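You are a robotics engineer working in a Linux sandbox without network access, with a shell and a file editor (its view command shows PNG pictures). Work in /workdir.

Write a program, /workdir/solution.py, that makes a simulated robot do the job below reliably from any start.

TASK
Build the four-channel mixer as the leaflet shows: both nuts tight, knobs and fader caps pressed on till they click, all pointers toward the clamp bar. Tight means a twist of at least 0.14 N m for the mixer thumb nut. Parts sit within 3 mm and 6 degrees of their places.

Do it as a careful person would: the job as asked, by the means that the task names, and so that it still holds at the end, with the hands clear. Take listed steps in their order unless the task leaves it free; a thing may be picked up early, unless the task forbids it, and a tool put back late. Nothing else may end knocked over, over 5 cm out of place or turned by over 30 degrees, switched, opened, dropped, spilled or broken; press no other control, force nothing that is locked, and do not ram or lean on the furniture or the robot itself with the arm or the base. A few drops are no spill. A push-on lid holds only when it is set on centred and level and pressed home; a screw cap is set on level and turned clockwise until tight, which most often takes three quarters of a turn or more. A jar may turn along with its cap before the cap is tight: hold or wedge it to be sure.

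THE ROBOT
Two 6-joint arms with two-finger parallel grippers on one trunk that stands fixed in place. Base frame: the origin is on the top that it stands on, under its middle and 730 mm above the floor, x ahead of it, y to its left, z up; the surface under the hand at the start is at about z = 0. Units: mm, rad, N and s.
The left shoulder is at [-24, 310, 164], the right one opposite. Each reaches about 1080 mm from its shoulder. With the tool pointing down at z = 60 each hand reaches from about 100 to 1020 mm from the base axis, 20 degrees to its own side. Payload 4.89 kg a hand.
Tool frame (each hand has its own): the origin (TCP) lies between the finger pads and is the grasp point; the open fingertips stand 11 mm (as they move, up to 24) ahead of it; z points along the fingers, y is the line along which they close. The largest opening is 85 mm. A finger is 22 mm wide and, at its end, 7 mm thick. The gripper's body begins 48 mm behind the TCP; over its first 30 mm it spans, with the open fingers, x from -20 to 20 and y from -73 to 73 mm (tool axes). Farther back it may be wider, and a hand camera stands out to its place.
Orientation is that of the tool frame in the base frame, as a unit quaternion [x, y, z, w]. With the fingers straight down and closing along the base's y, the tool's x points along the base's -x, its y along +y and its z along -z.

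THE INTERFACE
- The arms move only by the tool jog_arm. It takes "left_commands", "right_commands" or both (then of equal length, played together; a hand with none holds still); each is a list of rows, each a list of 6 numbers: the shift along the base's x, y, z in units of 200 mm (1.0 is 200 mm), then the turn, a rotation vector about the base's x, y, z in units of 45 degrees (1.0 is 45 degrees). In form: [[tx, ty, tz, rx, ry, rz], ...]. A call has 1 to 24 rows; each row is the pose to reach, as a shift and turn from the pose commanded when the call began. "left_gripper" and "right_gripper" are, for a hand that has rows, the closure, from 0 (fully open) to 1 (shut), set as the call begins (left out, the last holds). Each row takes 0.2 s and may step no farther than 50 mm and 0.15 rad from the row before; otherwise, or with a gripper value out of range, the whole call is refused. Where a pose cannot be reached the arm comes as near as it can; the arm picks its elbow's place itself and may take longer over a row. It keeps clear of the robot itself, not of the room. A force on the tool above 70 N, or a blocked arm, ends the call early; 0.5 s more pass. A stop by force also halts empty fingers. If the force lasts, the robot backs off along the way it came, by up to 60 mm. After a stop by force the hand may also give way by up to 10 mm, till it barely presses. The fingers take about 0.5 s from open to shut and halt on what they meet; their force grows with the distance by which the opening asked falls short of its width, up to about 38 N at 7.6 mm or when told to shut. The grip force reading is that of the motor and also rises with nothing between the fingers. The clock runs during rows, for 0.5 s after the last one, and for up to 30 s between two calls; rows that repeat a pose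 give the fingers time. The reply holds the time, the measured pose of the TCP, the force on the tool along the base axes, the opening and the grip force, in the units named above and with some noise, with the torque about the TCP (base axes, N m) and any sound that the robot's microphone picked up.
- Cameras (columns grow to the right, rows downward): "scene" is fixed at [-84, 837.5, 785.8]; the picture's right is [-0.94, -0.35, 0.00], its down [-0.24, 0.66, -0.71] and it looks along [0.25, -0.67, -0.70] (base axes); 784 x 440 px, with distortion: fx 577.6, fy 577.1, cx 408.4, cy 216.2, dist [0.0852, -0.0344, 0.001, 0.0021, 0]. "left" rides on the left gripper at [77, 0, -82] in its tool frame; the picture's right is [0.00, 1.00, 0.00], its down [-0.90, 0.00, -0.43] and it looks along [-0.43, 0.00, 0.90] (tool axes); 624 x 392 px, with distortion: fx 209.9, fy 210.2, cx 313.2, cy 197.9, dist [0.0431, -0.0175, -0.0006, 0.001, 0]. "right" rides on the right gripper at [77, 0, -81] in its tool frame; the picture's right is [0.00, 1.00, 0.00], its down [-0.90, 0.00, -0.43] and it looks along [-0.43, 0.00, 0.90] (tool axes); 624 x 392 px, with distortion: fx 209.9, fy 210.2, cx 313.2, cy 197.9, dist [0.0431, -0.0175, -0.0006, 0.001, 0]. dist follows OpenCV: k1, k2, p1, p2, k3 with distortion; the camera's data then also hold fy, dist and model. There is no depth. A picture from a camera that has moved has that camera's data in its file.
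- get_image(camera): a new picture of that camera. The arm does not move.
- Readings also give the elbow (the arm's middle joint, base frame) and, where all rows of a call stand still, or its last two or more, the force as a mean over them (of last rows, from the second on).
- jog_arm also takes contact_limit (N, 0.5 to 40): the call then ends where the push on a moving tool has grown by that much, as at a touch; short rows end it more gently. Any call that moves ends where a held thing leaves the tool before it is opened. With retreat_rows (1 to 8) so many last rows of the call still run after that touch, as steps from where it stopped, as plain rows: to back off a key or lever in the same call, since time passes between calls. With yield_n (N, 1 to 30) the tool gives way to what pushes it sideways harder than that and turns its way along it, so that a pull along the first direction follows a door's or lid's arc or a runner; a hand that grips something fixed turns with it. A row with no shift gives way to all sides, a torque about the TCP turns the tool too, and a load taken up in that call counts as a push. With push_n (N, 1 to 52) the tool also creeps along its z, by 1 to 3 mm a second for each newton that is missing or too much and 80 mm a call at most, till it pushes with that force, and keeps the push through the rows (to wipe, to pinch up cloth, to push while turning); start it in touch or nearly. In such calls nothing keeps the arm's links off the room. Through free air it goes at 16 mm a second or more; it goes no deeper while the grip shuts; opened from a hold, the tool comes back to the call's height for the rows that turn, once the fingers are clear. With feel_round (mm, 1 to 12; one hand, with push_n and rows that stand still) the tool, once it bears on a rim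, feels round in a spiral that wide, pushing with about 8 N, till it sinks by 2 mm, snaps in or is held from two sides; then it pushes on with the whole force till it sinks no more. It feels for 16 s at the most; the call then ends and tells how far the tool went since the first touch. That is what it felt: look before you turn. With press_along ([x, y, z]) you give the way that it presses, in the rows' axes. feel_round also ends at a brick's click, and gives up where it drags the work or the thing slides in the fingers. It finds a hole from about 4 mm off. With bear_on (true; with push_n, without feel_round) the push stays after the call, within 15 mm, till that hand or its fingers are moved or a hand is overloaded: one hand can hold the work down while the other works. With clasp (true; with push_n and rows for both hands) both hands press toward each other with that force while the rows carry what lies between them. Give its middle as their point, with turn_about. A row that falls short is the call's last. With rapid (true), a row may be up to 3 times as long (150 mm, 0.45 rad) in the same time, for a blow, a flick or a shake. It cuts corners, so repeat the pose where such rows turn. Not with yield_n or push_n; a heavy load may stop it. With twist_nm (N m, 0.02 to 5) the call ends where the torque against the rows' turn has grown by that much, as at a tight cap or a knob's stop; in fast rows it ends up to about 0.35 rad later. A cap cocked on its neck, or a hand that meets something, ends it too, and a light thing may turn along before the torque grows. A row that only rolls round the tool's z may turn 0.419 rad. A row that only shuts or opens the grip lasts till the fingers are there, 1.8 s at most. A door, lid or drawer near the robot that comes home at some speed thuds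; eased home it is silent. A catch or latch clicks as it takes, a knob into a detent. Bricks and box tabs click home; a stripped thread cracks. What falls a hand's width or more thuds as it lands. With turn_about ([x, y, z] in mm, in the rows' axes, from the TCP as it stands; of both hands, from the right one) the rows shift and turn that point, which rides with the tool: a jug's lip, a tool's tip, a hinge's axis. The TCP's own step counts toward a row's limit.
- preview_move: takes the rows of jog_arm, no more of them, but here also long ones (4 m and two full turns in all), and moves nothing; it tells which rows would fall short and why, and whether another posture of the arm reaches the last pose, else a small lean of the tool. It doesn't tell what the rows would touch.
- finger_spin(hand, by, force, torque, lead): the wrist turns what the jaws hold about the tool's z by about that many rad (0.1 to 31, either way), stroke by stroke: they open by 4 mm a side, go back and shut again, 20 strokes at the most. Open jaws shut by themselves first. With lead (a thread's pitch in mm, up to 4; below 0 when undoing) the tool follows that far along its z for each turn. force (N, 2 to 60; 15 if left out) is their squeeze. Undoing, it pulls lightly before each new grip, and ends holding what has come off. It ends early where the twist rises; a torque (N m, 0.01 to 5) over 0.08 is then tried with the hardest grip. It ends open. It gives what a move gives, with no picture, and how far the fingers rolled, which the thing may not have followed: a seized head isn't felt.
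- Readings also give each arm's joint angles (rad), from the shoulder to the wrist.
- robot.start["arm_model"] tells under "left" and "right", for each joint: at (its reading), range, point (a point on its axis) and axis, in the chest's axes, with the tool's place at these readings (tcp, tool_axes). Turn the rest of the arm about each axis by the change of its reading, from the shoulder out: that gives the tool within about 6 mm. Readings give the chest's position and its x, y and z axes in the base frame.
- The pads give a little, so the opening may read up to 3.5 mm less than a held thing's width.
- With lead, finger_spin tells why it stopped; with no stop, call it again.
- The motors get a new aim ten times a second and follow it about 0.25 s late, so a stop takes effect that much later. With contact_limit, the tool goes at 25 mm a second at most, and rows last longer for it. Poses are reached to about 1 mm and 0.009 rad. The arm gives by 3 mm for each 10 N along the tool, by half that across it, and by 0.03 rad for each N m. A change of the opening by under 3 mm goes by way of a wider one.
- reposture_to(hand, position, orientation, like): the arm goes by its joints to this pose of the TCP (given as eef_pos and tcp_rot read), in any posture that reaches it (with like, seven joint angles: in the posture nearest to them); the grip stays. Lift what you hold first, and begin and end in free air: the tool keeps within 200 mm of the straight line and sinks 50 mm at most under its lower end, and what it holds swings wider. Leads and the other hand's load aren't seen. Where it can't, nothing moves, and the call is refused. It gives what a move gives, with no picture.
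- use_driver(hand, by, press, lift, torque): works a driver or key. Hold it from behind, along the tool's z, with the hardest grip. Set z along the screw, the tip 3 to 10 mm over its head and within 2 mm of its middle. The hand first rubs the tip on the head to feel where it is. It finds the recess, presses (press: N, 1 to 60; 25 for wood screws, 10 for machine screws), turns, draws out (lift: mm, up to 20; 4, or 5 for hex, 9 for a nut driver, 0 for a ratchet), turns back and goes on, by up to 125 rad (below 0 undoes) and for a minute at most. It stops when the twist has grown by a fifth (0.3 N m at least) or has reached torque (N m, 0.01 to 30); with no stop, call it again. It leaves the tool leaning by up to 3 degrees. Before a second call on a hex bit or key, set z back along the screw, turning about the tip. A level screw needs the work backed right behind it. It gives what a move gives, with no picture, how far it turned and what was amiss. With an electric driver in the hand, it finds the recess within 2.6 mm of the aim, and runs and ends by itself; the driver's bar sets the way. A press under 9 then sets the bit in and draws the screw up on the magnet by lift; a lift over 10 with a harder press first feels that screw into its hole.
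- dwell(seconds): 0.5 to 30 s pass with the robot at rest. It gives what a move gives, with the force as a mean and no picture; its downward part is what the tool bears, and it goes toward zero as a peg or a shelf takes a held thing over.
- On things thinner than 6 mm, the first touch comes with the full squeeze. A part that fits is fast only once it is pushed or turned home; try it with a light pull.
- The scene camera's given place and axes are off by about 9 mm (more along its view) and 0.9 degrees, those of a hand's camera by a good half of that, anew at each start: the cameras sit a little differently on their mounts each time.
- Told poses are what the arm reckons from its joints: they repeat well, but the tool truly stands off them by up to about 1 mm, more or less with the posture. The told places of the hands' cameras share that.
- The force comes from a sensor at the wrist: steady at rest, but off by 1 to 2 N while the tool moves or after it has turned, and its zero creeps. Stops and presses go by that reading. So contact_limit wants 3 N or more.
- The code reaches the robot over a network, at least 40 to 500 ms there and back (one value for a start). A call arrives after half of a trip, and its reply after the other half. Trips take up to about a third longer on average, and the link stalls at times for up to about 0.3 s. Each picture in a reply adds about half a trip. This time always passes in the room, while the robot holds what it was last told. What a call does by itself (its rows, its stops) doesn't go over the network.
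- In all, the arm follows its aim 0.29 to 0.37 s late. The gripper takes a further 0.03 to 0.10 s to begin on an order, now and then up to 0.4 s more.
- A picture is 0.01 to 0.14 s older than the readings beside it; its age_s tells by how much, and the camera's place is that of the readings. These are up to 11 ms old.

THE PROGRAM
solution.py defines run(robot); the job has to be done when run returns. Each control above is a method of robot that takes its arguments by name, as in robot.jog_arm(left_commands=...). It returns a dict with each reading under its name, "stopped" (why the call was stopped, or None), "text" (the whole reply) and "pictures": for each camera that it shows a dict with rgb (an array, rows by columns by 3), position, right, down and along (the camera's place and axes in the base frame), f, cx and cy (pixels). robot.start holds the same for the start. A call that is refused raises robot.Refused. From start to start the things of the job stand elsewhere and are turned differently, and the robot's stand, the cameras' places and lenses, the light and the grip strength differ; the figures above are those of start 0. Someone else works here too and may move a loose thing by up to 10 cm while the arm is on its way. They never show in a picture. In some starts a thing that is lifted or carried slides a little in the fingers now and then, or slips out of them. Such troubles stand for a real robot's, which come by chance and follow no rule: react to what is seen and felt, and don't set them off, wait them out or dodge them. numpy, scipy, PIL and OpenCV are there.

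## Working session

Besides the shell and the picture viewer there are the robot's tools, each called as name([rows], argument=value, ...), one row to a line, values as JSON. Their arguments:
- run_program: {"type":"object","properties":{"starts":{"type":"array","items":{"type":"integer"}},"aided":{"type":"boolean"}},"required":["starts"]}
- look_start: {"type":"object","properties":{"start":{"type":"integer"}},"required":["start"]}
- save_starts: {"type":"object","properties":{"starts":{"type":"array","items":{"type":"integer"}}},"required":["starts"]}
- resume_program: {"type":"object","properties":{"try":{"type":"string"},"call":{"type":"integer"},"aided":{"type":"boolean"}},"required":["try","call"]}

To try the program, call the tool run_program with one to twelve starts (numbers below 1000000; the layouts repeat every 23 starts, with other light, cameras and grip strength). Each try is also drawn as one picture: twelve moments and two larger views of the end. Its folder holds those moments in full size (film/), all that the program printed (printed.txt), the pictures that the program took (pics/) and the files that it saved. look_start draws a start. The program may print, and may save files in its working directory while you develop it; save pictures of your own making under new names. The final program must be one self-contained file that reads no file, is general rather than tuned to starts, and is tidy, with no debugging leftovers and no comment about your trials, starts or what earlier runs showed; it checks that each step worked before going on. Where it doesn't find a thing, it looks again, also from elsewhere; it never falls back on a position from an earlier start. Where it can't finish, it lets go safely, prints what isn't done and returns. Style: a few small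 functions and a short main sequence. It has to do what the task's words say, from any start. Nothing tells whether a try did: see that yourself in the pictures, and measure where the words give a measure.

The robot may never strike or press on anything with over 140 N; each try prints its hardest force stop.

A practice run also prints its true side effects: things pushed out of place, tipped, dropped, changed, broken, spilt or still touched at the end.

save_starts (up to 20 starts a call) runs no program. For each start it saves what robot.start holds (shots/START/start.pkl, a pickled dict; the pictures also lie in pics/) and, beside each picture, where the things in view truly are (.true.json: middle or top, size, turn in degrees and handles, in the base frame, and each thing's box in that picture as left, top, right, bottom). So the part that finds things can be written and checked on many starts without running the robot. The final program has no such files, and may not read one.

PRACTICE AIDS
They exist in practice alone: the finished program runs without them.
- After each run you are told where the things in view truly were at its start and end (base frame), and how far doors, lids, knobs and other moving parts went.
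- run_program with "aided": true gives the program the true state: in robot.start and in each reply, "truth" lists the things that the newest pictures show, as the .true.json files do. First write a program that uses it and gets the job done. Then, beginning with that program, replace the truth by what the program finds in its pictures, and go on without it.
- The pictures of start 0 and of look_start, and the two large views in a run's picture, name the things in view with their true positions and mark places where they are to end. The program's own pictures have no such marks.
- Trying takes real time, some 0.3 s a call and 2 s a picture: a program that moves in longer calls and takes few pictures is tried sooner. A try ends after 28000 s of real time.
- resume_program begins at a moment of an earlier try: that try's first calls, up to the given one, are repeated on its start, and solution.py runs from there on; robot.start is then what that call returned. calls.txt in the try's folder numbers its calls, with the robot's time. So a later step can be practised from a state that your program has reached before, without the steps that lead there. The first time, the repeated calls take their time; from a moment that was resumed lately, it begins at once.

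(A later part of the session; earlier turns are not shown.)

run_program(starts=[23,1,2,3,4,5,6,7,10,11,12,13], aided=true)

```text
start 23: the program ran to its end; ended at 40 s after 38 calls; force stops 0; side effects: none; picture: runs/013_start23/film.png
truly, at the start (base frame, mm): red channel strip middle [293.0, 331.0, 35.0], turned -88.0 degrees; yellow channel strip middle [293.0, 195.0, 35.0], turned -91.0 degrees; green channel strip middle [290.0, 471.0, 31.0], turned 17.0 degrees; blue channel strip middle [293.0, 263.0, 35.0], turned -92.0 degrees; clamp bar middle [217.0, -230.0, 14.0], turned -90.0 degrees; mixer thumb nut middle [317.0, -359.0, 16.0], turned -100.0 degrees; mixer thumb nut middle [-8.0, -118.0, 7.0], turned -57.0 degrees; red mixer knob middle [403.0, -379.0, 9.0], turned -26.0 degrees; yellow mixer knob middle [312.0, -195.0, 18.0], turned 121.0 degrees; yellow mixer knob middle [72.0, -143.0, 9.0], turned -79.0 degrees; green mixer knob middle [469.0, -30.0, 9.0], turned -57.0 degrees; green mixer knob middle [406.0, -304.0, 9.0], turned -91.0 degrees; blue mixer knob middle [454.0, -267.0, 9.0], turned 5.0 degrees; blue mixer knob middle [171.0, -18.0, 8.0], turned 94.0 degrees; fader cap middle [448.0, -80.0, 7.0], turned 151.0 degrees; fader cap middle [408.0, -104.0, 11.0], turned 64.0 degrees
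truly, at the end (base frame, mm): red channel strip middle [293.0, 331.0, 35.0], turned -88.0 degrees; yellow channel strip middle [293.0, 195.0, 35.0], turned -91.0 degrees; green channel strip middle [290.0, 471.0, 31.0], turned 17.0 degrees; blue channel strip middle [293.0, 263.0, 35.0], turned -92.0 degrees; clamp bar middle [217.0, -230.0, 14.0], turned -90.0 degrees; mixer thumb nut middle [317.0, -359.0, 16.0], turned -100.0 degrees; mixer thumb nut middle [-8.0, -118.0, 7.0], turned -57.0 degrees; red mixer knob middle [403.0, -379.0, 9.0], turned -26.0 degrees; yellow mixer knob middle [312.0, -195.0, 18.0], turned 121.0 degrees; yellow mixer knob middle [72.0, -143.0, 9.0], turned -79.0 degrees; green mixer knob middle [469.0, -30.0, 9.0], turned -57.0 degrees; green mixer knob middle [406.0, -304.0, 9.0], turned -91.0 degrees; blue mixer knob middle [454.0, -267.0, 9.0], turned 5.0 degrees; blue mixer knob middle [171.0, -18.0, 8.0], turned 94.0 degrees; fader cap middle [448.0, -80.0, 7.0], turned 151.0 degrees; fader cap middle [408.0, -104.0, 11.0], turned 64.0 degrees
case 32 0.5656362776066638 [294.18373095  32.24507514  52.        ]
end 1797979835.3491886 86.34758257865906 40.0

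start 1: the program ran to its end; ended at 42 s after 38 calls; force stops 0; side effects: none; picture: runs/013_start1/film.png
truly, at the start (base frame, mm): red channel strip middle [293.0, 331.0, 35.0], turned -88.0 degrees; yellow channel strip middle [293.0, 195.0, 35.0], turned -91.0 degrees; green channel strip middle [292.0, 485.0, 26.0], turned 92.0 degrees; blue channel strip middle [293.0, 263.0, 35.0], turned -92.0 degrees; clamp bar middle [176.0, -230.0, 13.0], turned -173.0 degrees; mixer thumb nut middle [457.0, -255.0, 7.0], turned 150.0 degrees; mixer thumb nut middle [477.0, -349.0, 7.0], turned -10.0 degrees; red mixer knob middle [362.0, -460.0, 9.0], turned 43.0 degrees; red mixer knob middle [351.0, -268.0, 18.0], turned -112.0 degrees; yellow mixer knob middle [150.0, -320.0, 9.0], turned 13.0 degrees; yellow mixer knob middle [179.0, 16.0, 9.0], turned 4.0 degrees; green mixer knob middle [448.0, -301.0, 9.0], turned 73.0 degrees; green mixer knob middle [440.0, -76.0, 9.0], turned -148.0 degrees; blue mixer knob middle [385.0, -402.0, 9.0], turned -48.0 degrees; blue mixer knob middle [470.0, -130.0, 9.0], turned -170.0 degrees; fader cap middle [432.0, -207.0, 7.0], turned -101.0 degrees
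truly, at the end (base frame, mm): red channel strip middle [293.0, 331.0, 35.0], turned -88.0 degrees; yellow channel strip middle [293.0, 195.0, 35.0], turned -91.0 degrees; green channel strip middle [292.0, 485.0, 26.0], turned 92.0 degrees; blue channel strip middle [293.0, 263.0, 35.0], turned -92.0 degrees; clamp bar middle [176.0, -230.0, 13.0], turned -173.0 degrees; mixer thumb nut middle [457.0, -255.0, 7.0], turned 150.0 degrees; mixer thumb nut middle [477.0, -349.0, 7.0], turned -10.0 degrees; red mixer knob middle [362.0, -460.0, 9.0], turned 43.0 degrees; red mixer knob middle [351.0, -268.0, 18.0], turned -112.0 degrees; yellow mixer knob middle [150.0, -320.0, 9.0], turned 13.0 degrees; yellow mixer knob middle [179.0, 16.0, 9.0], turned 4.0 degrees; green mixer knob middle [448.0, -301.0, 9.0], turned 73.0 degrees; green mixer knob middle [440.0, -76.0, 9.0], turned -148.0 degrees; blue mixer knob middle [385.0, -402.0, 9.0], turned -48.0 degrees; blue mixer knob middle [470.0, -130.0, 9.0], turned -170.0 degrees; fader cap middle [432.0, -207.0, 7.0], turned -101.0 degrees
case 32 0.5907428472336774 [299.29239278  27.59760498  52.        ]
end 1797979842.0730548 88.81489062309265 41.8

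start 2: the program ran to its end; ended at 56 s after 38 calls; force stops 0; side effects: none; picture: runs/013_start2/film.png
truly, at the start (base frame, mm): red channel strip middle [293.0, 331.0, 35.0], turned -88.0 degrees; yellow channel strip middle [107.0, 91.0, 26.0], turned 17.0 degrees; green channel strip middle [311.0, 481.0, 31.0], turned -15.0 degrees; blue channel strip middle [293.0, 263.0, 35.0], turned -92.0 degrees; clamp bar middle [217.0, -230.0, 14.0], turned -90.0 degrees; mixer thumb nut middle [181.0, -377.0, 7.0], turned -35.0 degrees; mixer thumb nut middle [303.0, -419.0, 7.0], turned 113.0 degrees; red mixer knob middle [405.0, -252.0, 9.0], turned 69.0 degrees; red mixer knob middle [341.0, -202.0, 18.0], turned 82.0 degrees; yellow mixer knob middle [433.0, 7.0, 9.0], turned -151.0 degrees; yellow mixer knob middle [107.0, -275.0, 9.0], turned -79.0 degrees; green mixer knob middle [149.0, -77.0, 9.0], turned 66.0 degrees; green mixer knob middle [133.0, -235.0, 9.0], turned -92.0 degrees; blue mixer knob middle [474.0, -21.0, 9.0], turned 166.0 degrees; blue mixer knob middle [368.0, -386.0, 8.0], turned 0.0 degrees; fader cap middle [266.0, -333.0, 16.0], turned -172.0 degrees
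truly, at the end (base frame, mm): red channel strip middle [293.0, 331.0, 35.0], turned -88.0 degrees; yellow channel strip middle [107.0, 91.0, 26.0], turned 17.0 degrees; green channel strip middle [311.0, 481.0, 31.0], turned -15.0 degrees; blue channel strip middle [293.0, 263.0, 35.0], turned -92.0 degrees; clamp bar middle [217.0, -230.0, 14.0], turned -90.0 degrees; mixer thumb nut middle [181.0, -377.0, 7.0], turned -35.0 degrees; mixer thumb nut middle [303.0, -419.0, 7.0], turned 113.0 degrees; red mixer knob middle [405.0, -252.0, 9.0], turned 69.0 degrees; red mixer knob middle [341.0, -202.0, 18.0], turned 82.0 degrees; yellow mixer knob middle [433.0, 7.0, 9.0], turned -151.0 degrees; yellow mixer knob middle [107.0, -275.0, 9.0], turned -79.0 degrees; green mixer knob middle [149.0, -77.0, 9.0], turned 66.0 degrees; green mixer knob middle [133.0, -235.0, 9.0], turned -92.0 degrees; blue mixer knob middle [474.0, -21.0, 9.0], turned 166.0 degrees; blue mixer knob middle [368.0, -386.0, 8.0], turned 0.0 degrees; fader cap middle [266.0, -333.0, 16.0], turned -172.0 degrees
case 32 0.6752692802558526 [290.22526417  34.37550432  52.        ]
end 1797979903.340802 92.7634437084198 55.7

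start 3: the program ran to its end; ended at 41 s after 38 calls; force stops 0; side effects: none; picture: runs/013_start3/film.png
truly, at the start (base frame, mm): red channel strip middle [293.0, 331.0, 35.0], turned -88.0 degrees; yellow channel strip middle [462.0, -36.0, 26.0], turned 173.0 degrees; green channel strip middle [208.0, 479.0, 26.0], turned 75.0 degrees; blue channel strip middle [293.0, 263.0, 35.0], turned -92.0 degrees; clamp bar middle [144.0, -285.0, 11.0], turned 168.0 degrees; mixer thumb nut middle [362.0, -436.0, 7.0], turned -176.0 degrees; mixer thumb nut middle [411.0, -149.0, 7.0], turned -16.0 degrees; red mixer knob middle [438.0, -208.0, 9.0], turned 160.0 degrees; red mixer knob middle [322.0, -227.0, 18.0], turned -121.0 degrees; yellow mixer knob middle [475.0, -223.0, 9.0], turned -32.0 degrees; yellow mixer knob middle [95.0, -91.0, 9.0], turned -89.0 degrees; green mixer knob middle [395.0, -348.0, 18.0], turned 98.0 degrees; green mixer knob middle [289.0, -405.0, 9.0], turned 72.0 degrees; blue mixer knob middle [174.0, -164.0, 9.0], turned 125.0 degrees; blue mixer knob middle [141.0, 114.0, 9.0], turned -129.0 degrees; fader cap middle [125.0, -233.0, 7.0], turned -82.0 degrees
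truly, at the end (base frame, mm): red channel strip middle [293.0, 331.0, 35.0], turned -88.0 degrees; yellow channel strip middle [462.0, -36.0, 26.0], turned 173.0 degrees; green channel strip middle [208.0, 479.0, 26.0], turned 75.0 degrees; blue channel strip middle [293.0, 263.0, 35.0], turned -92.0 degrees; clamp bar middle [144.0, -285.0, 11.0], turned 168.0 degrees; mixer thumb nut middle [362.0, -436.0, 7.0], turned -176.0 degrees; mixer thumb nut middle [411.0, -149.0, 7.0], turned -16.0 degrees; red mixer knob middle [438.0, -208.0, 9.0], turned 160.0 degrees; red mixer knob middle [322.0, -227.0, 18.0], turned -121.0 degrees; yellow mixer knob middle [475.0, -223.0, 9.0], turned -32.0 degrees; green mixer knob middle [395.0, -348.0, 18.0], turned 98.0 degrees; green mixer knob middle [289.0, -405.0, 9.0], turned 72.0 degrees; blue mixer knob middle [174.0, -164.0, 9.0], turned 125.0 degrees; blue mixer knob middle [141.0, 114.0, 9.0], turned -129.0 degrees; fader cap middle [125.0, -233.0, 7.0], turned -82.0 degrees; fader cap middle [262.0, -367.0, 16.0], turned -92.0 degrees
case 32 0.5907246158864771 [291.90686117  30.3568772   52.        ]
end 1797979837.866094 88.24195194244385 40.8

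start 4: the program ran to its end; ended at 48 s after 38 calls; force stops 0; side effects: none; picture: runs/013_start4/film.png
truly, at the start (base frame, mm): red channel strip middle [219.0, 344.0, 35.0], turned 103.0 degrees; yellow channel strip middle [450.0, -67.0, 26.0], turned 29.0 degrees; green channel strip middle [235.0, 469.0, 31.0], turned 155.0 degrees; blue channel strip middle [293.0, 263.0, 35.0], turned -92.0 degrees; clamp bar middle [217.0, -230.0, 14.0], turned -90.0 degrees; mixer thumb nut middle [88.0, -73.0, 7.0], turned 161.0 degrees; mixer thumb nut middle [462.0, -245.0, 7.0], turned 94.0 degrees; red mixer knob middle [102.0, -119.0, 9.0], turned -172.0 degrees; red mixer knob middle [469.0, -163.0, 9.0], turned 155.0 degrees; yellow mixer knob middle [163.0, 132.0, 9.0], turned 76.0 degrees; yellow mixer knob middle [180.0, -121.0, 9.0], turned -175.0 degrees; green mixer knob middle [264.0, -229.0, 18.0], turned 20.0 degrees; green mixer knob middle [168.0, -17.0, 9.0], turned 21.0 degrees; blue mixer knob middle [386.0, -289.0, 18.0], turned -151.0 degrees; blue mixer knob middle [345.0, -244.0, 18.0], turned -169.0 degrees; fader cap middle [178.0, -52.0, 11.0], turned -74.0 degrees
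truly, at the end (base frame, mm): red channel strip middle [219.0, 344.0, 35.0], turned 103.0 degrees; yellow channel strip middle [450.0, -67.0, 26.0], turned 29.0 degrees; green channel strip middle [235.0, 469.0, 31.0], turned 155.0 degrees; blue channel strip middle [293.0, 263.0, 35.0], turned -92.0 degrees; clamp bar middle [217.0, -230.0, 14.0], turned -90.0 degrees; mixer thumb nut middle [88.0, -73.0, 7.0], turned 161.0 degrees; mixer thumb nut middle [462.0, -245.0, 7.0], turned 94.0 degrees; red mixer knob middle [102.0, -119.0, 9.0], turned -172.0 degrees; red mixer knob middle [469.0, -163.0, 9.0], turned 155.0 degrees; yellow mixer knob middle [163.0, 132.0, 9.0], turned 76.0 degrees; yellow mixer knob middle [180.0, -121.0, 9.0], turned -175.0 degrees; green mixer knob middle [264.0, -229.0, 18.0], turned 20.0 degrees; green mixer knob middle [168.0, -17.0, 9.0], turned 21.0 degrees; blue mixer knob middle [386.0, -289.0, 18.0], turned -151.0 degrees; blue mixer knob middle [345.0, -244.0, 18.0], turned -169.0 degrees; fader cap middle [178.0, -52.0, 11.0], turned -74.0 degrees
case 32 0.6616648658751488 [293.43179635  28.68933718  52.        ]
end 1797979855.6868324 102.28989958763123 47.8

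start 5: the program ran to its end; ended at 58 s after 38 calls; force stops 0; side effects: none; picture: runs/013_start5/film.png
truly, at the start (base frame, mm): red channel strip middle [258.0, 376.0, 35.0], turned 167.0 degrees; yellow channel strip middle [293.0, 145.0, 35.0], turned -91.0 degrees; green channel strip middle [334.0, 394.0, 34.0], turned 166.0 degrees; blue channel strip middle [293.0, 213.0, 35.0], turned -92.0 degrees; clamp bar middle [138.0, 21.0, 5.0], turned -106.0 degrees; mixer thumb nut middle [340.0, -307.0, 16.0], turned -42.0 degrees; mixer thumb nut middle [277.0, -291.0, 16.0], turned -91.0 degrees; red mixer knob middle [91.0, -211.0, 9.0], turned 57.0 degrees; red mixer knob middle [481.0, 1.0, 9.0], turned 77.0 degrees; yellow mixer knob middle [476.0, -345.0, 9.0], turned 2.0 degrees; yellow mixer knob middle [458.0, -120.0, 9.0], turned -86.0 degrees; green mixer knob middle [406.0, -340.0, 9.0], turned 92.0 degrees; green mixer knob middle [209.0, -357.0, 18.0], turned -106.0 degrees; blue mixer knob middle [235.0, -415.0, 18.0], turned -13.0 degrees; blue mixer knob middle [414.0, -231.0, 8.0], turned -88.0 degrees; fader cap middle [307.0, -503.0, 7.0], turned -106.0 degrees
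truly, at the end (base frame, mm): red channel strip middle [258.0, 376.0, 35.0], turned 167.0 degrees; yellow channel strip middle [293.0, 145.0, 35.0], turned -91.0 degrees; green channel strip middle [334.0, 394.0, 34.0], turned 166.0 degrees; blue channel strip middle [293.0, 213.0, 35.0], turned -92.0 degrees; clamp bar middle [138.0, 21.0, 5.0], turned -106.0 degrees; mixer thumb nut middle [340.0, -307.0, 16.0], turned -42.0 degrees; mixer thumb nut middle [277.0, -291.0, 16.0], turned -91.0 degrees; red mixer knob middle [91.0, -211.0, 9.0], turned 57.0 degrees; red mixer knob middle [481.0, 1.0, 9.0], turned 77.0 degrees; yellow mixer knob middle [476.0, -345.0, 9.0], turned 2.0 degrees; yellow mixer knob middle [458.0, -120.0, 9.0], turned -86.0 degrees; green mixer knob middle [406.0, -340.0, 9.0], turned 92.0 degrees; green mixer knob middle [209.0, -357.0, 18.0], turned -106.0 degrees; blue mixer knob middle [235.0, -415.0, 18.0], turned -13.0 degrees; blue mixer knob middle [414.0, -231.0, 8.0], turned -88.0 degrees; fader cap middle [307.0, -503.0, 7.0], turned -106.0 degrees
case -18 0.6451994073561361 [297.03727506 -18.81799486  52.        ]
end 1797979952.9831061 88.0279769897461 57.4

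start 6: the program ran to its end; ended at 46 s after 38 calls; force stops 0; side effects: none; picture: runs/013_start6/film.png
truly, at the start (base frame, mm): red channel strip middle [255.0, 324.0, 35.0], turned 141.0 degrees; yellow channel strip middle [293.0, 95.0, 35.0], turned -91.0 degrees; green channel strip middle [359.0, 363.0, 32.0], turned 5.0 degrees; blue channel strip middle [293.0, 163.0, 35.0], turned -92.0 degrees; clamp bar middle [233.0, -393.0, 14.0], turned 94.0 degrees; mixer thumb nut middle [182.0, -418.0, 10.0], turned -98.0 degrees; mixer thumb nut middle [290.0, -520.0, 7.0], turned -170.0 degrees; red mixer knob middle [160.0, -216.0, 9.0], turned 43.0 degrees; red mixer knob middle [461.0, -167.0, 9.0], turned 69.0 degrees; yellow mixer knob middle [480.0, -479.0, 9.0], turned 163.0 degrees; yellow mixer knob middle [425.0, -213.0, 9.0], turned 150.0 degrees; green mixer knob middle [406.0, -400.0, 9.0], turned -15.0 degrees; blue mixer knob middle [457.0, -400.0, 9.0], turned 23.0 degrees; blue mixer knob middle [346.0, -501.0, 9.0], turned 15.0 degrees; fader cap middle [440.0, -327.0, 7.0], turned -157.0 degrees; fader cap middle [430.0, -253.0, 7.0], turned 100.0 degrees
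truly, at the end (base frame, mm): red channel strip middle [255.0, 324.0, 35.0], turned 141.0 degrees; yellow channel strip middle [293.0, 95.0, 35.0], turned -91.0 degrees; green channel strip middle [359.0, 363.0, 32.0], turned 5.0 degrees; blue channel strip middle [293.0, 163.0, 35.0], turned -92.0 degrees; clamp bar middle [233.0, -393.0, 14.0], turned 94.0 degrees; mixer thumb nut middle [182.0, -418.0, 10.0], turned -98.0 degrees; mixer thumb nut middle [290.0, -520.0, 7.0], turned -170.0 degrees; red mixer knob middle [160.0, -216.0, 9.0], turned 43.0 degrees; red mixer knob middle [461.0, -167.0, 9.0], turned 69.0 degrees; yellow mixer knob middle [480.0, -479.0, 9.0], turned 163.0 degrees; yellow mixer knob middle [425.0, -213.0, 9.0], turned 150.0 degrees; green mixer knob middle [83.0, -211.0, 9.0], turned 39.0 degrees; green mixer knob middle [406.0, -400.0, 9.0], turned -15.0 degrees; blue mixer knob middle [457.0, -400.0, 9.0], turned 23.0 degrees; blue mixer knob middle [346.0, -501.0, 9.0], turned 15.0 degrees; fader cap middle [440.0, -327.0, 7.0], turned -157.0 degrees
truly, parts that move: sliding door slides from 0 (shut) to 970 (open) mm: 970 at the start, 970 to 970 on the way, 970 at the end
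case -68 0.6134284324672702 [298.78846154 -69.33846154  52.        ]
end 1797979946.195993 75.85932540893555 45.6

start 7: the program ran to its end; ended at 50 s after 38 calls; force stops 0; side effects: none; picture: runs/013_start7/film.png
truly, at the start (base frame, mm): red channel strip middle [293.0, 331.0, 35.0], turned -88.0 degrees; yellow channel strip middle [144.0, 206.0, 26.0], turned 160.0 degrees; green channel strip middle [325.0, 468.0, 31.0], turned -20.0 degrees; blue channel strip middle [293.0, 263.0, 35.0], turned -92.0 degrees; clamp bar middle [223.0, -392.0, 12.0], turned 85.0 degrees; mixer thumb nut middle [447.0, -266.0, 7.0], turned -97.0 degrees; mixer thumb nut middle [484.0, -95.0, 7.0], turned -6.0 degrees; red mixer knob middle [406.0, -148.0, 9.0], turned -179.0 degrees; red mixer knob middle [353.0, -398.0, 9.0], turned 91.0 degrees; yellow mixer knob middle [486.0, -348.0, 9.0], turned 115.0 degrees; yellow mixer knob middle [354.0, -272.0, 18.0], turned -5.0 degrees; green mixer knob middle [147.0, -136.0, 9.0], turned -30.0 degrees; green mixer knob middle [113.0, -22.0, 9.0], turned 78.0 degrees; blue mixer knob middle [434.0, -74.0, 9.0], turned -102.0 degrees; blue mixer knob middle [317.0, -318.0, 18.0], turned 79.0 degrees; fader cap middle [270.0, -419.0, 7.0], turned 31.0 degrees
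truly, at the end (base frame, mm): red channel strip middle [293.0, 331.0, 35.0], turned -88.0 degrees; yellow channel strip middle [144.0, 206.0, 26.0], turned 160.0 degrees; green channel strip middle [325.0, 468.0, 31.0], turned -20.0 degrees; blue channel strip middle [293.0, 263.0, 35.0], turned -92.0 degrees; clamp bar middle [223.0, -392.0, 12.0], turned 85.0 degrees; mixer thumb nut middle [447.0, -266.0, 7.0], turned -97.0 degrees; mixer thumb nut middle [484.0, -95.0, 7.0], turned -6.0 degrees; red mixer knob middle [406.0, -148.0, 9.0], turned -179.0 degrees; red mixer knob middle [353.0, -398.0, 9.0], turned 91.0 degrees; yellow mixer knob middle [486.0, -348.0, 9.0], turned 115.0 degrees; yellow mixer knob middle [354.0, -272.0, 18.0], turned -5.0 degrees; green mixer knob middle [147.0, -136.0, 9.0], turned -30.0 degrees; green mixer knob middle [113.0, -22.0, 9.0], turned 78.0 degrees; blue mixer knob middle [434.0, -74.0, 9.0], turned -102.0 degrees; blue mixer knob middle [317.0, -318.0, 18.0], turned 79.0 degrees; fader cap middle [270.0, -419.0, 7.0], turned 31.0 degrees
case 32 0.6088952993263038 [288.47242706  28.16482847  52.        ]
end 1797979898.0825634 84.94565653800964 49.8

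start 10: the program ran to its end; ended at 46 s after 38 calls; force stops 0; side effects: none; picture: runs/013_start10/film.png
truly, at the start (base frame, mm): red channel strip middle [290.0, 315.0, 35.0], turned 108.0 degrees; yellow channel strip middle [293.0, 195.0, 35.0], turned -91.0 degrees; green channel strip middle [258.0, 488.0, 26.0], turned -153.0 degrees; blue channel strip middle [167.0, 130.0, 29.0], turned -176.0 degrees; clamp bar middle [217.0, -230.0, 14.0], turned -90.0 degrees; mixer thumb nut middle [48.0, -137.0, 7.0], turned 144.0 degrees; mixer thumb nut middle [274.0, -459.0, 7.0], turned 163.0 degrees; red mixer knob middle [344.0, -323.0, 18.0], turned -147.0 degrees; red mixer knob middle [450.0, -302.0, 9.0], turned 97.0 degrees; yellow mixer knob middle [452.0, 18.0, 9.0], turned -97.0 degrees; yellow mixer knob middle [299.0, -401.0, 9.0], turned 124.0 degrees; green mixer knob middle [479.0, -30.0, 9.0], turned -94.0 degrees; green mixer knob middle [414.0, -308.0, 8.0], turned -94.0 degrees; blue mixer knob middle [121.0, -73.0, 9.0], turned 29.0 degrees; blue mixer knob middle [258.0, -362.0, 18.0], turned -159.0 degrees; fader cap middle [91.0, -125.0, 7.0], turned 130.0 degrees
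truly, at the end (base frame, mm): red channel strip middle [290.0, 315.0, 35.0], turned 108.0 degrees; yellow channel strip middle [293.0, 195.0, 35.0], turned -91.0 degrees; green channel strip middle [258.0, 488.0, 26.0], turned -153.0 degrees; blue channel strip middle [167.0, 130.0, 29.0], turned -176.0 degrees; clamp bar middle [217.0, -230.0, 14.0], turned -90.0 degrees; mixer thumb nut middle [48.0, -137.0, 7.0], turned 144.0 degrees; mixer thumb nut middle [274.0, -459.0, 7.0], turned 163.0 degrees; red mixer knob middle [344.0, -323.0, 18.0], turned -147.0 degrees; red mixer knob middle [450.0, -302.0, 9.0], turned 97.0 degrees; yellow mixer knob middle [452.0, 18.0, 9.0], turned -97.0 degrees; yellow mixer knob middle [299.0, -401.0, 9.0], turned 124.0 degrees; green mixer knob middle [479.0, -30.0, 9.0], turned -94.0 degrees; green mixer knob middle [414.0, -308.0, 8.0], turned -94.0 degrees; blue mixer knob middle [121.0, -73.0, 9.0], turned 29.0 degrees; blue mixer knob middle [258.0, -362.0, 18.0], turned -159.0 degrees; fader cap middle [91.0, -125.0, 7.0], turned 130.0 degrees
case 32 0.6611943580717845 [286.6582826   29.66619673  52.        ]
end 1797979897.98475 84.96040773391724 46.2

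start 11: the program ran to its end; ended at 42 s after 38 calls; force stops 0; side effects: none; picture: runs/013_start11/film.png
truly, at the start (base frame, mm): red channel strip middle [293.0, 331.0, 35.0], turned -88.0 degrees; yellow channel strip middle [293.0, 195.0, 35.0], turned -91.0 degrees; green channel strip middle [347.0, 473.0, 31.0], turned 155.0 degrees; blue channel strip middle [249.0, 276.0, 35.0], turned -90.0 degrees; clamp bar middle [454.0, -147.0, 5.0], turned 87.0 degrees; mixer thumb nut middle [437.0, -304.0, 7.0], turned -165.0 degrees; mixer thumb nut middle [387.0, -255.0, 16.0], turned 112.0 degrees; red mixer knob middle [181.0, -378.0, 9.0], turned -40.0 degrees; red mixer knob middle [146.0, -74.0, 9.0], turned -174.0 degrees; yellow mixer knob middle [439.0, 42.0, 9.0], turned 100.0 degrees; yellow mixer knob middle [142.0, -229.0, 9.0], turned 172.0 degrees; green mixer knob middle [149.0, -151.0, 9.0], turned 128.0 degrees; green mixer knob middle [441.0, -2.0, 9.0], turned 126.0 degrees; blue mixer knob middle [215.0, -204.0, 18.0], turned 84.0 degrees; blue mixer knob middle [218.0, -338.0, 18.0], turned 72.0 degrees; fader cap middle [171.0, 18.0, 6.0], turned -34.0 degrees
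truly, at the end (base frame, mm): red channel strip middle [293.0, 331.0, 35.0], turned -88.0 degrees; yellow channel strip middle [293.0, 195.0, 35.0], turned -91.0 degrees; green channel strip middle [347.0, 473.0, 31.0], turned 155.0 degrees; blue channel strip middle [249.0, 276.0, 35.0], turned -90.0 degrees; clamp bar middle [454.0, -147.0, 5.0], turned 87.0 degrees; mixer thumb nut middle [437.0, -304.0, 7.0], turned -165.0 degrees; mixer thumb nut middle [387.0, -255.0, 16.0], turned 112.0 degrees; red mixer knob middle [181.0, -378.0, 9.0], turned -40.0 degrees; red mixer knob middle [146.0, -74.0, 9.0], turned -174.0 degrees; yellow mixer knob middle [439.0, 42.0, 9.0], turned 100.0 degrees; yellow mixer knob middle [142.0, -229.0, 9.0], turned 172.0 degrees; green mixer knob middle [149.0, -151.0, 9.0], turned 128.0 degrees; green mixer knob middle [441.0, -2.0, 9.0], turned 126.0 degrees; blue mixer knob middle [215.0, -204.0, 18.0], turned 84.0 degrees; blue mixer knob middle [218.0, -338.0, 18.0], turned 72.0 degrees; fader cap middle [171.0, 18.0, 6.0], turned -34.0 degrees
case 32 0.6451906398857483 [295.34220654  30.15221296  52.        ]
end 1797979936.7018518 66.58240270614624 41.9

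start 12: the program ran to its end; ended at 50 s after 38 calls; force stops 0; side effects: none; picture: runs/013_start12/film.png
truly, at the start (base frame, mm): red channel strip middle [293.0, 331.0, 35.0], turned -88.0 degrees; yellow channel strip middle [293.0, 195.0, 35.0], turned -91.0 degrees; green channel strip middle [331.0, 528.0, 26.0], turned 145.0 degrees; blue channel strip middle [178.0, 267.0, 33.0], turned -82.0 degrees; clamp bar middle [217.0, -230.0, 14.0], turned -90.0 degrees; mixer thumb nut middle [388.0, -234.0, 16.0], turned -178.0 degrees; mixer thumb nut middle [444.0, -102.0, 7.0], turned -109.0 degrees; red mixer knob middle [471.0, -265.0, 9.0], turned 149.0 degrees; red mixer knob middle [431.0, -212.0, 9.0], turned -57.0 degrees; yellow mixer knob middle [108.0, 64.0, 9.0], turned -92.0 degrees; yellow mixer knob middle [477.0, -308.0, 9.0], turned -174.0 degrees; green mixer knob middle [452.0, -21.0, 9.0], turned 37.0 degrees; green mixer knob middle [490.0, -52.0, 9.0], turned -43.0 degrees; blue mixer knob middle [441.0, -351.0, 9.0], turned -50.0 degrees; blue mixer knob middle [132.0, -181.0, 9.0], turned 113.0 degrees; fader cap middle [428.0, -423.0, 7.0], turned -14.0 degrees
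truly, at the end (base frame, mm): red channel strip middle [293.0, 331.0, 35.0], turned -88.0 degrees; yellow channel strip middle [293.0, 195.0, 35.0], turned -91.0 degrees; green channel strip middle [331.0, 528.0, 26.0], turned 145.0 degrees; blue channel strip middle [178.0, 267.0, 33.0], turned -82.0 degrees; clamp bar middle [217.0, -230.0, 14.0], turned -90.0 degrees; mixer thumb nut middle [388.0, -234.0, 16.0], turned -178.0 degrees; mixer thumb nut middle [444.0, -102.0, 7.0], turned -109.0 degrees; red mixer knob middle [471.0, -265.0, 9.0], turned 149.0 degrees; red mixer knob middle [431.0, -212.0, 9.0], turned -57.0 degrees; yellow mixer knob middle [108.0, 64.0, 9.0], turned -92.0 degrees; yellow mixer knob middle [477.0, -308.0, 9.0], turned -174.0 degrees; green mixer knob middle [452.0, -21.0, 9.0], turned 37.0 degrees; green mixer knob middle [490.0, -52.0, 9.0], turned -43.0 degrees; blue mixer knob middle [441.0, -351.0, 9.0], turned -50.0 degrees; blue mixer knob middle [132.0, -181.0, 9.0], turned 113.0 degrees; fader cap middle [428.0, -423.0, 7.0], turned -14.0 degrees
case 32 0.5781870562860916 [283.17865169  34.52921348  52.        ]
end 1797979943.3769467 74.15802073478699 49.5

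start 13: the program ran to its end; ended at 45 s after 38 calls; force stops 0; side effects: none; picture: runs/013_start13/film.png
truly, at the start (base frame, mm): red channel strip middle [293.0, 331.0, 35.0], turned -88.0 degrees; yellow channel strip middle [293.0, 195.0, 35.0], turned -91.0 degrees; green channel strip middle [300.0, 465.0, 31.0], turned 0.0 degrees; blue channel strip middle [293.0, 263.0, 35.0], turned -92.0 degrees; clamp bar middle [217.0, -230.0, 14.0], turned -90.0 degrees; mixer thumb nut middle [105.0, -145.0, 7.0], turned -156.0 degrees; mixer thumb nut middle [449.0, -167.0, 7.0], turned -147.0 degrees; red mixer knob middle [492.0, -356.0, 9.0], turned 92.0 degrees; red mixer knob middle [187.0, -418.0, 9.0], turned 90.0 degrees; yellow mixer knob middle [476.0, -18.0, 9.0], turned 95.0 degrees; yellow mixer knob middle [404.0, -246.0, 9.0], turned -158.0 degrees; green mixer knob middle [353.0, -209.0, 18.0], turned -91.0 degrees; green mixer knob middle [115.0, -14.0, 9.0], turned 10.0 degrees; blue mixer knob middle [209.0, -464.0, 9.0], turned -149.0 degrees; blue mixer knob middle [360.0, -313.0, 18.0], turned -140.0 degrees; fader cap middle [435.0, -412.0, 7.0], turned 132.0 degrees
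truly, at the end (base frame, mm): red channel strip middle [293.0, 331.0, 35.0], turned -88.0 degrees; yellow channel strip middle [293.0, 195.0, 35.0], turned -91.0 degrees; green channel strip middle [300.0, 465.0, 31.0], turned 0.0 degrees; blue channel strip middle [293.0, 263.0, 35.0], turned -92.0 degrees; clamp bar middle [217.0, -230.0, 14.0], turned -90.0 degrees; mixer thumb nut middle [105.0, -145.0, 7.0], turned -156.0 degrees; mixer thumb nut middle [449.0, -167.0, 7.0], turned -147.0 degrees; red mixer knob middle [492.0, -356.0, 9.0], turned 92.0 degrees; red mixer knob middle [187.0, -418.0, 9.0], turned 90.0 degrees; yellow mixer knob middle [476.0, -18.0, 9.0], turned 95.0 degrees; yellow mixer knob middle [404.0, -246.0, 9.0], turned -158.0 degrees; green mixer knob middle [353.0, -209.0, 18.0], turned -91.0 degrees; green mixer knob middle [115.0, -14.0, 9.0], turned 10.0 degrees; blue mixer knob middle [209.0, -464.0, 9.0], turned -149.0 degrees; blue mixer knob middle [360.0, -313.0, 18.0], turned -140.0 degrees; fader cap middle [435.0, -412.0, 7.0], turned 132.0 degrees
case 32 0.6460334510247568 [291.92939481  24.65139289  52.        ]
end 1797979893.5261307 80.88330459594727 44.7
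```

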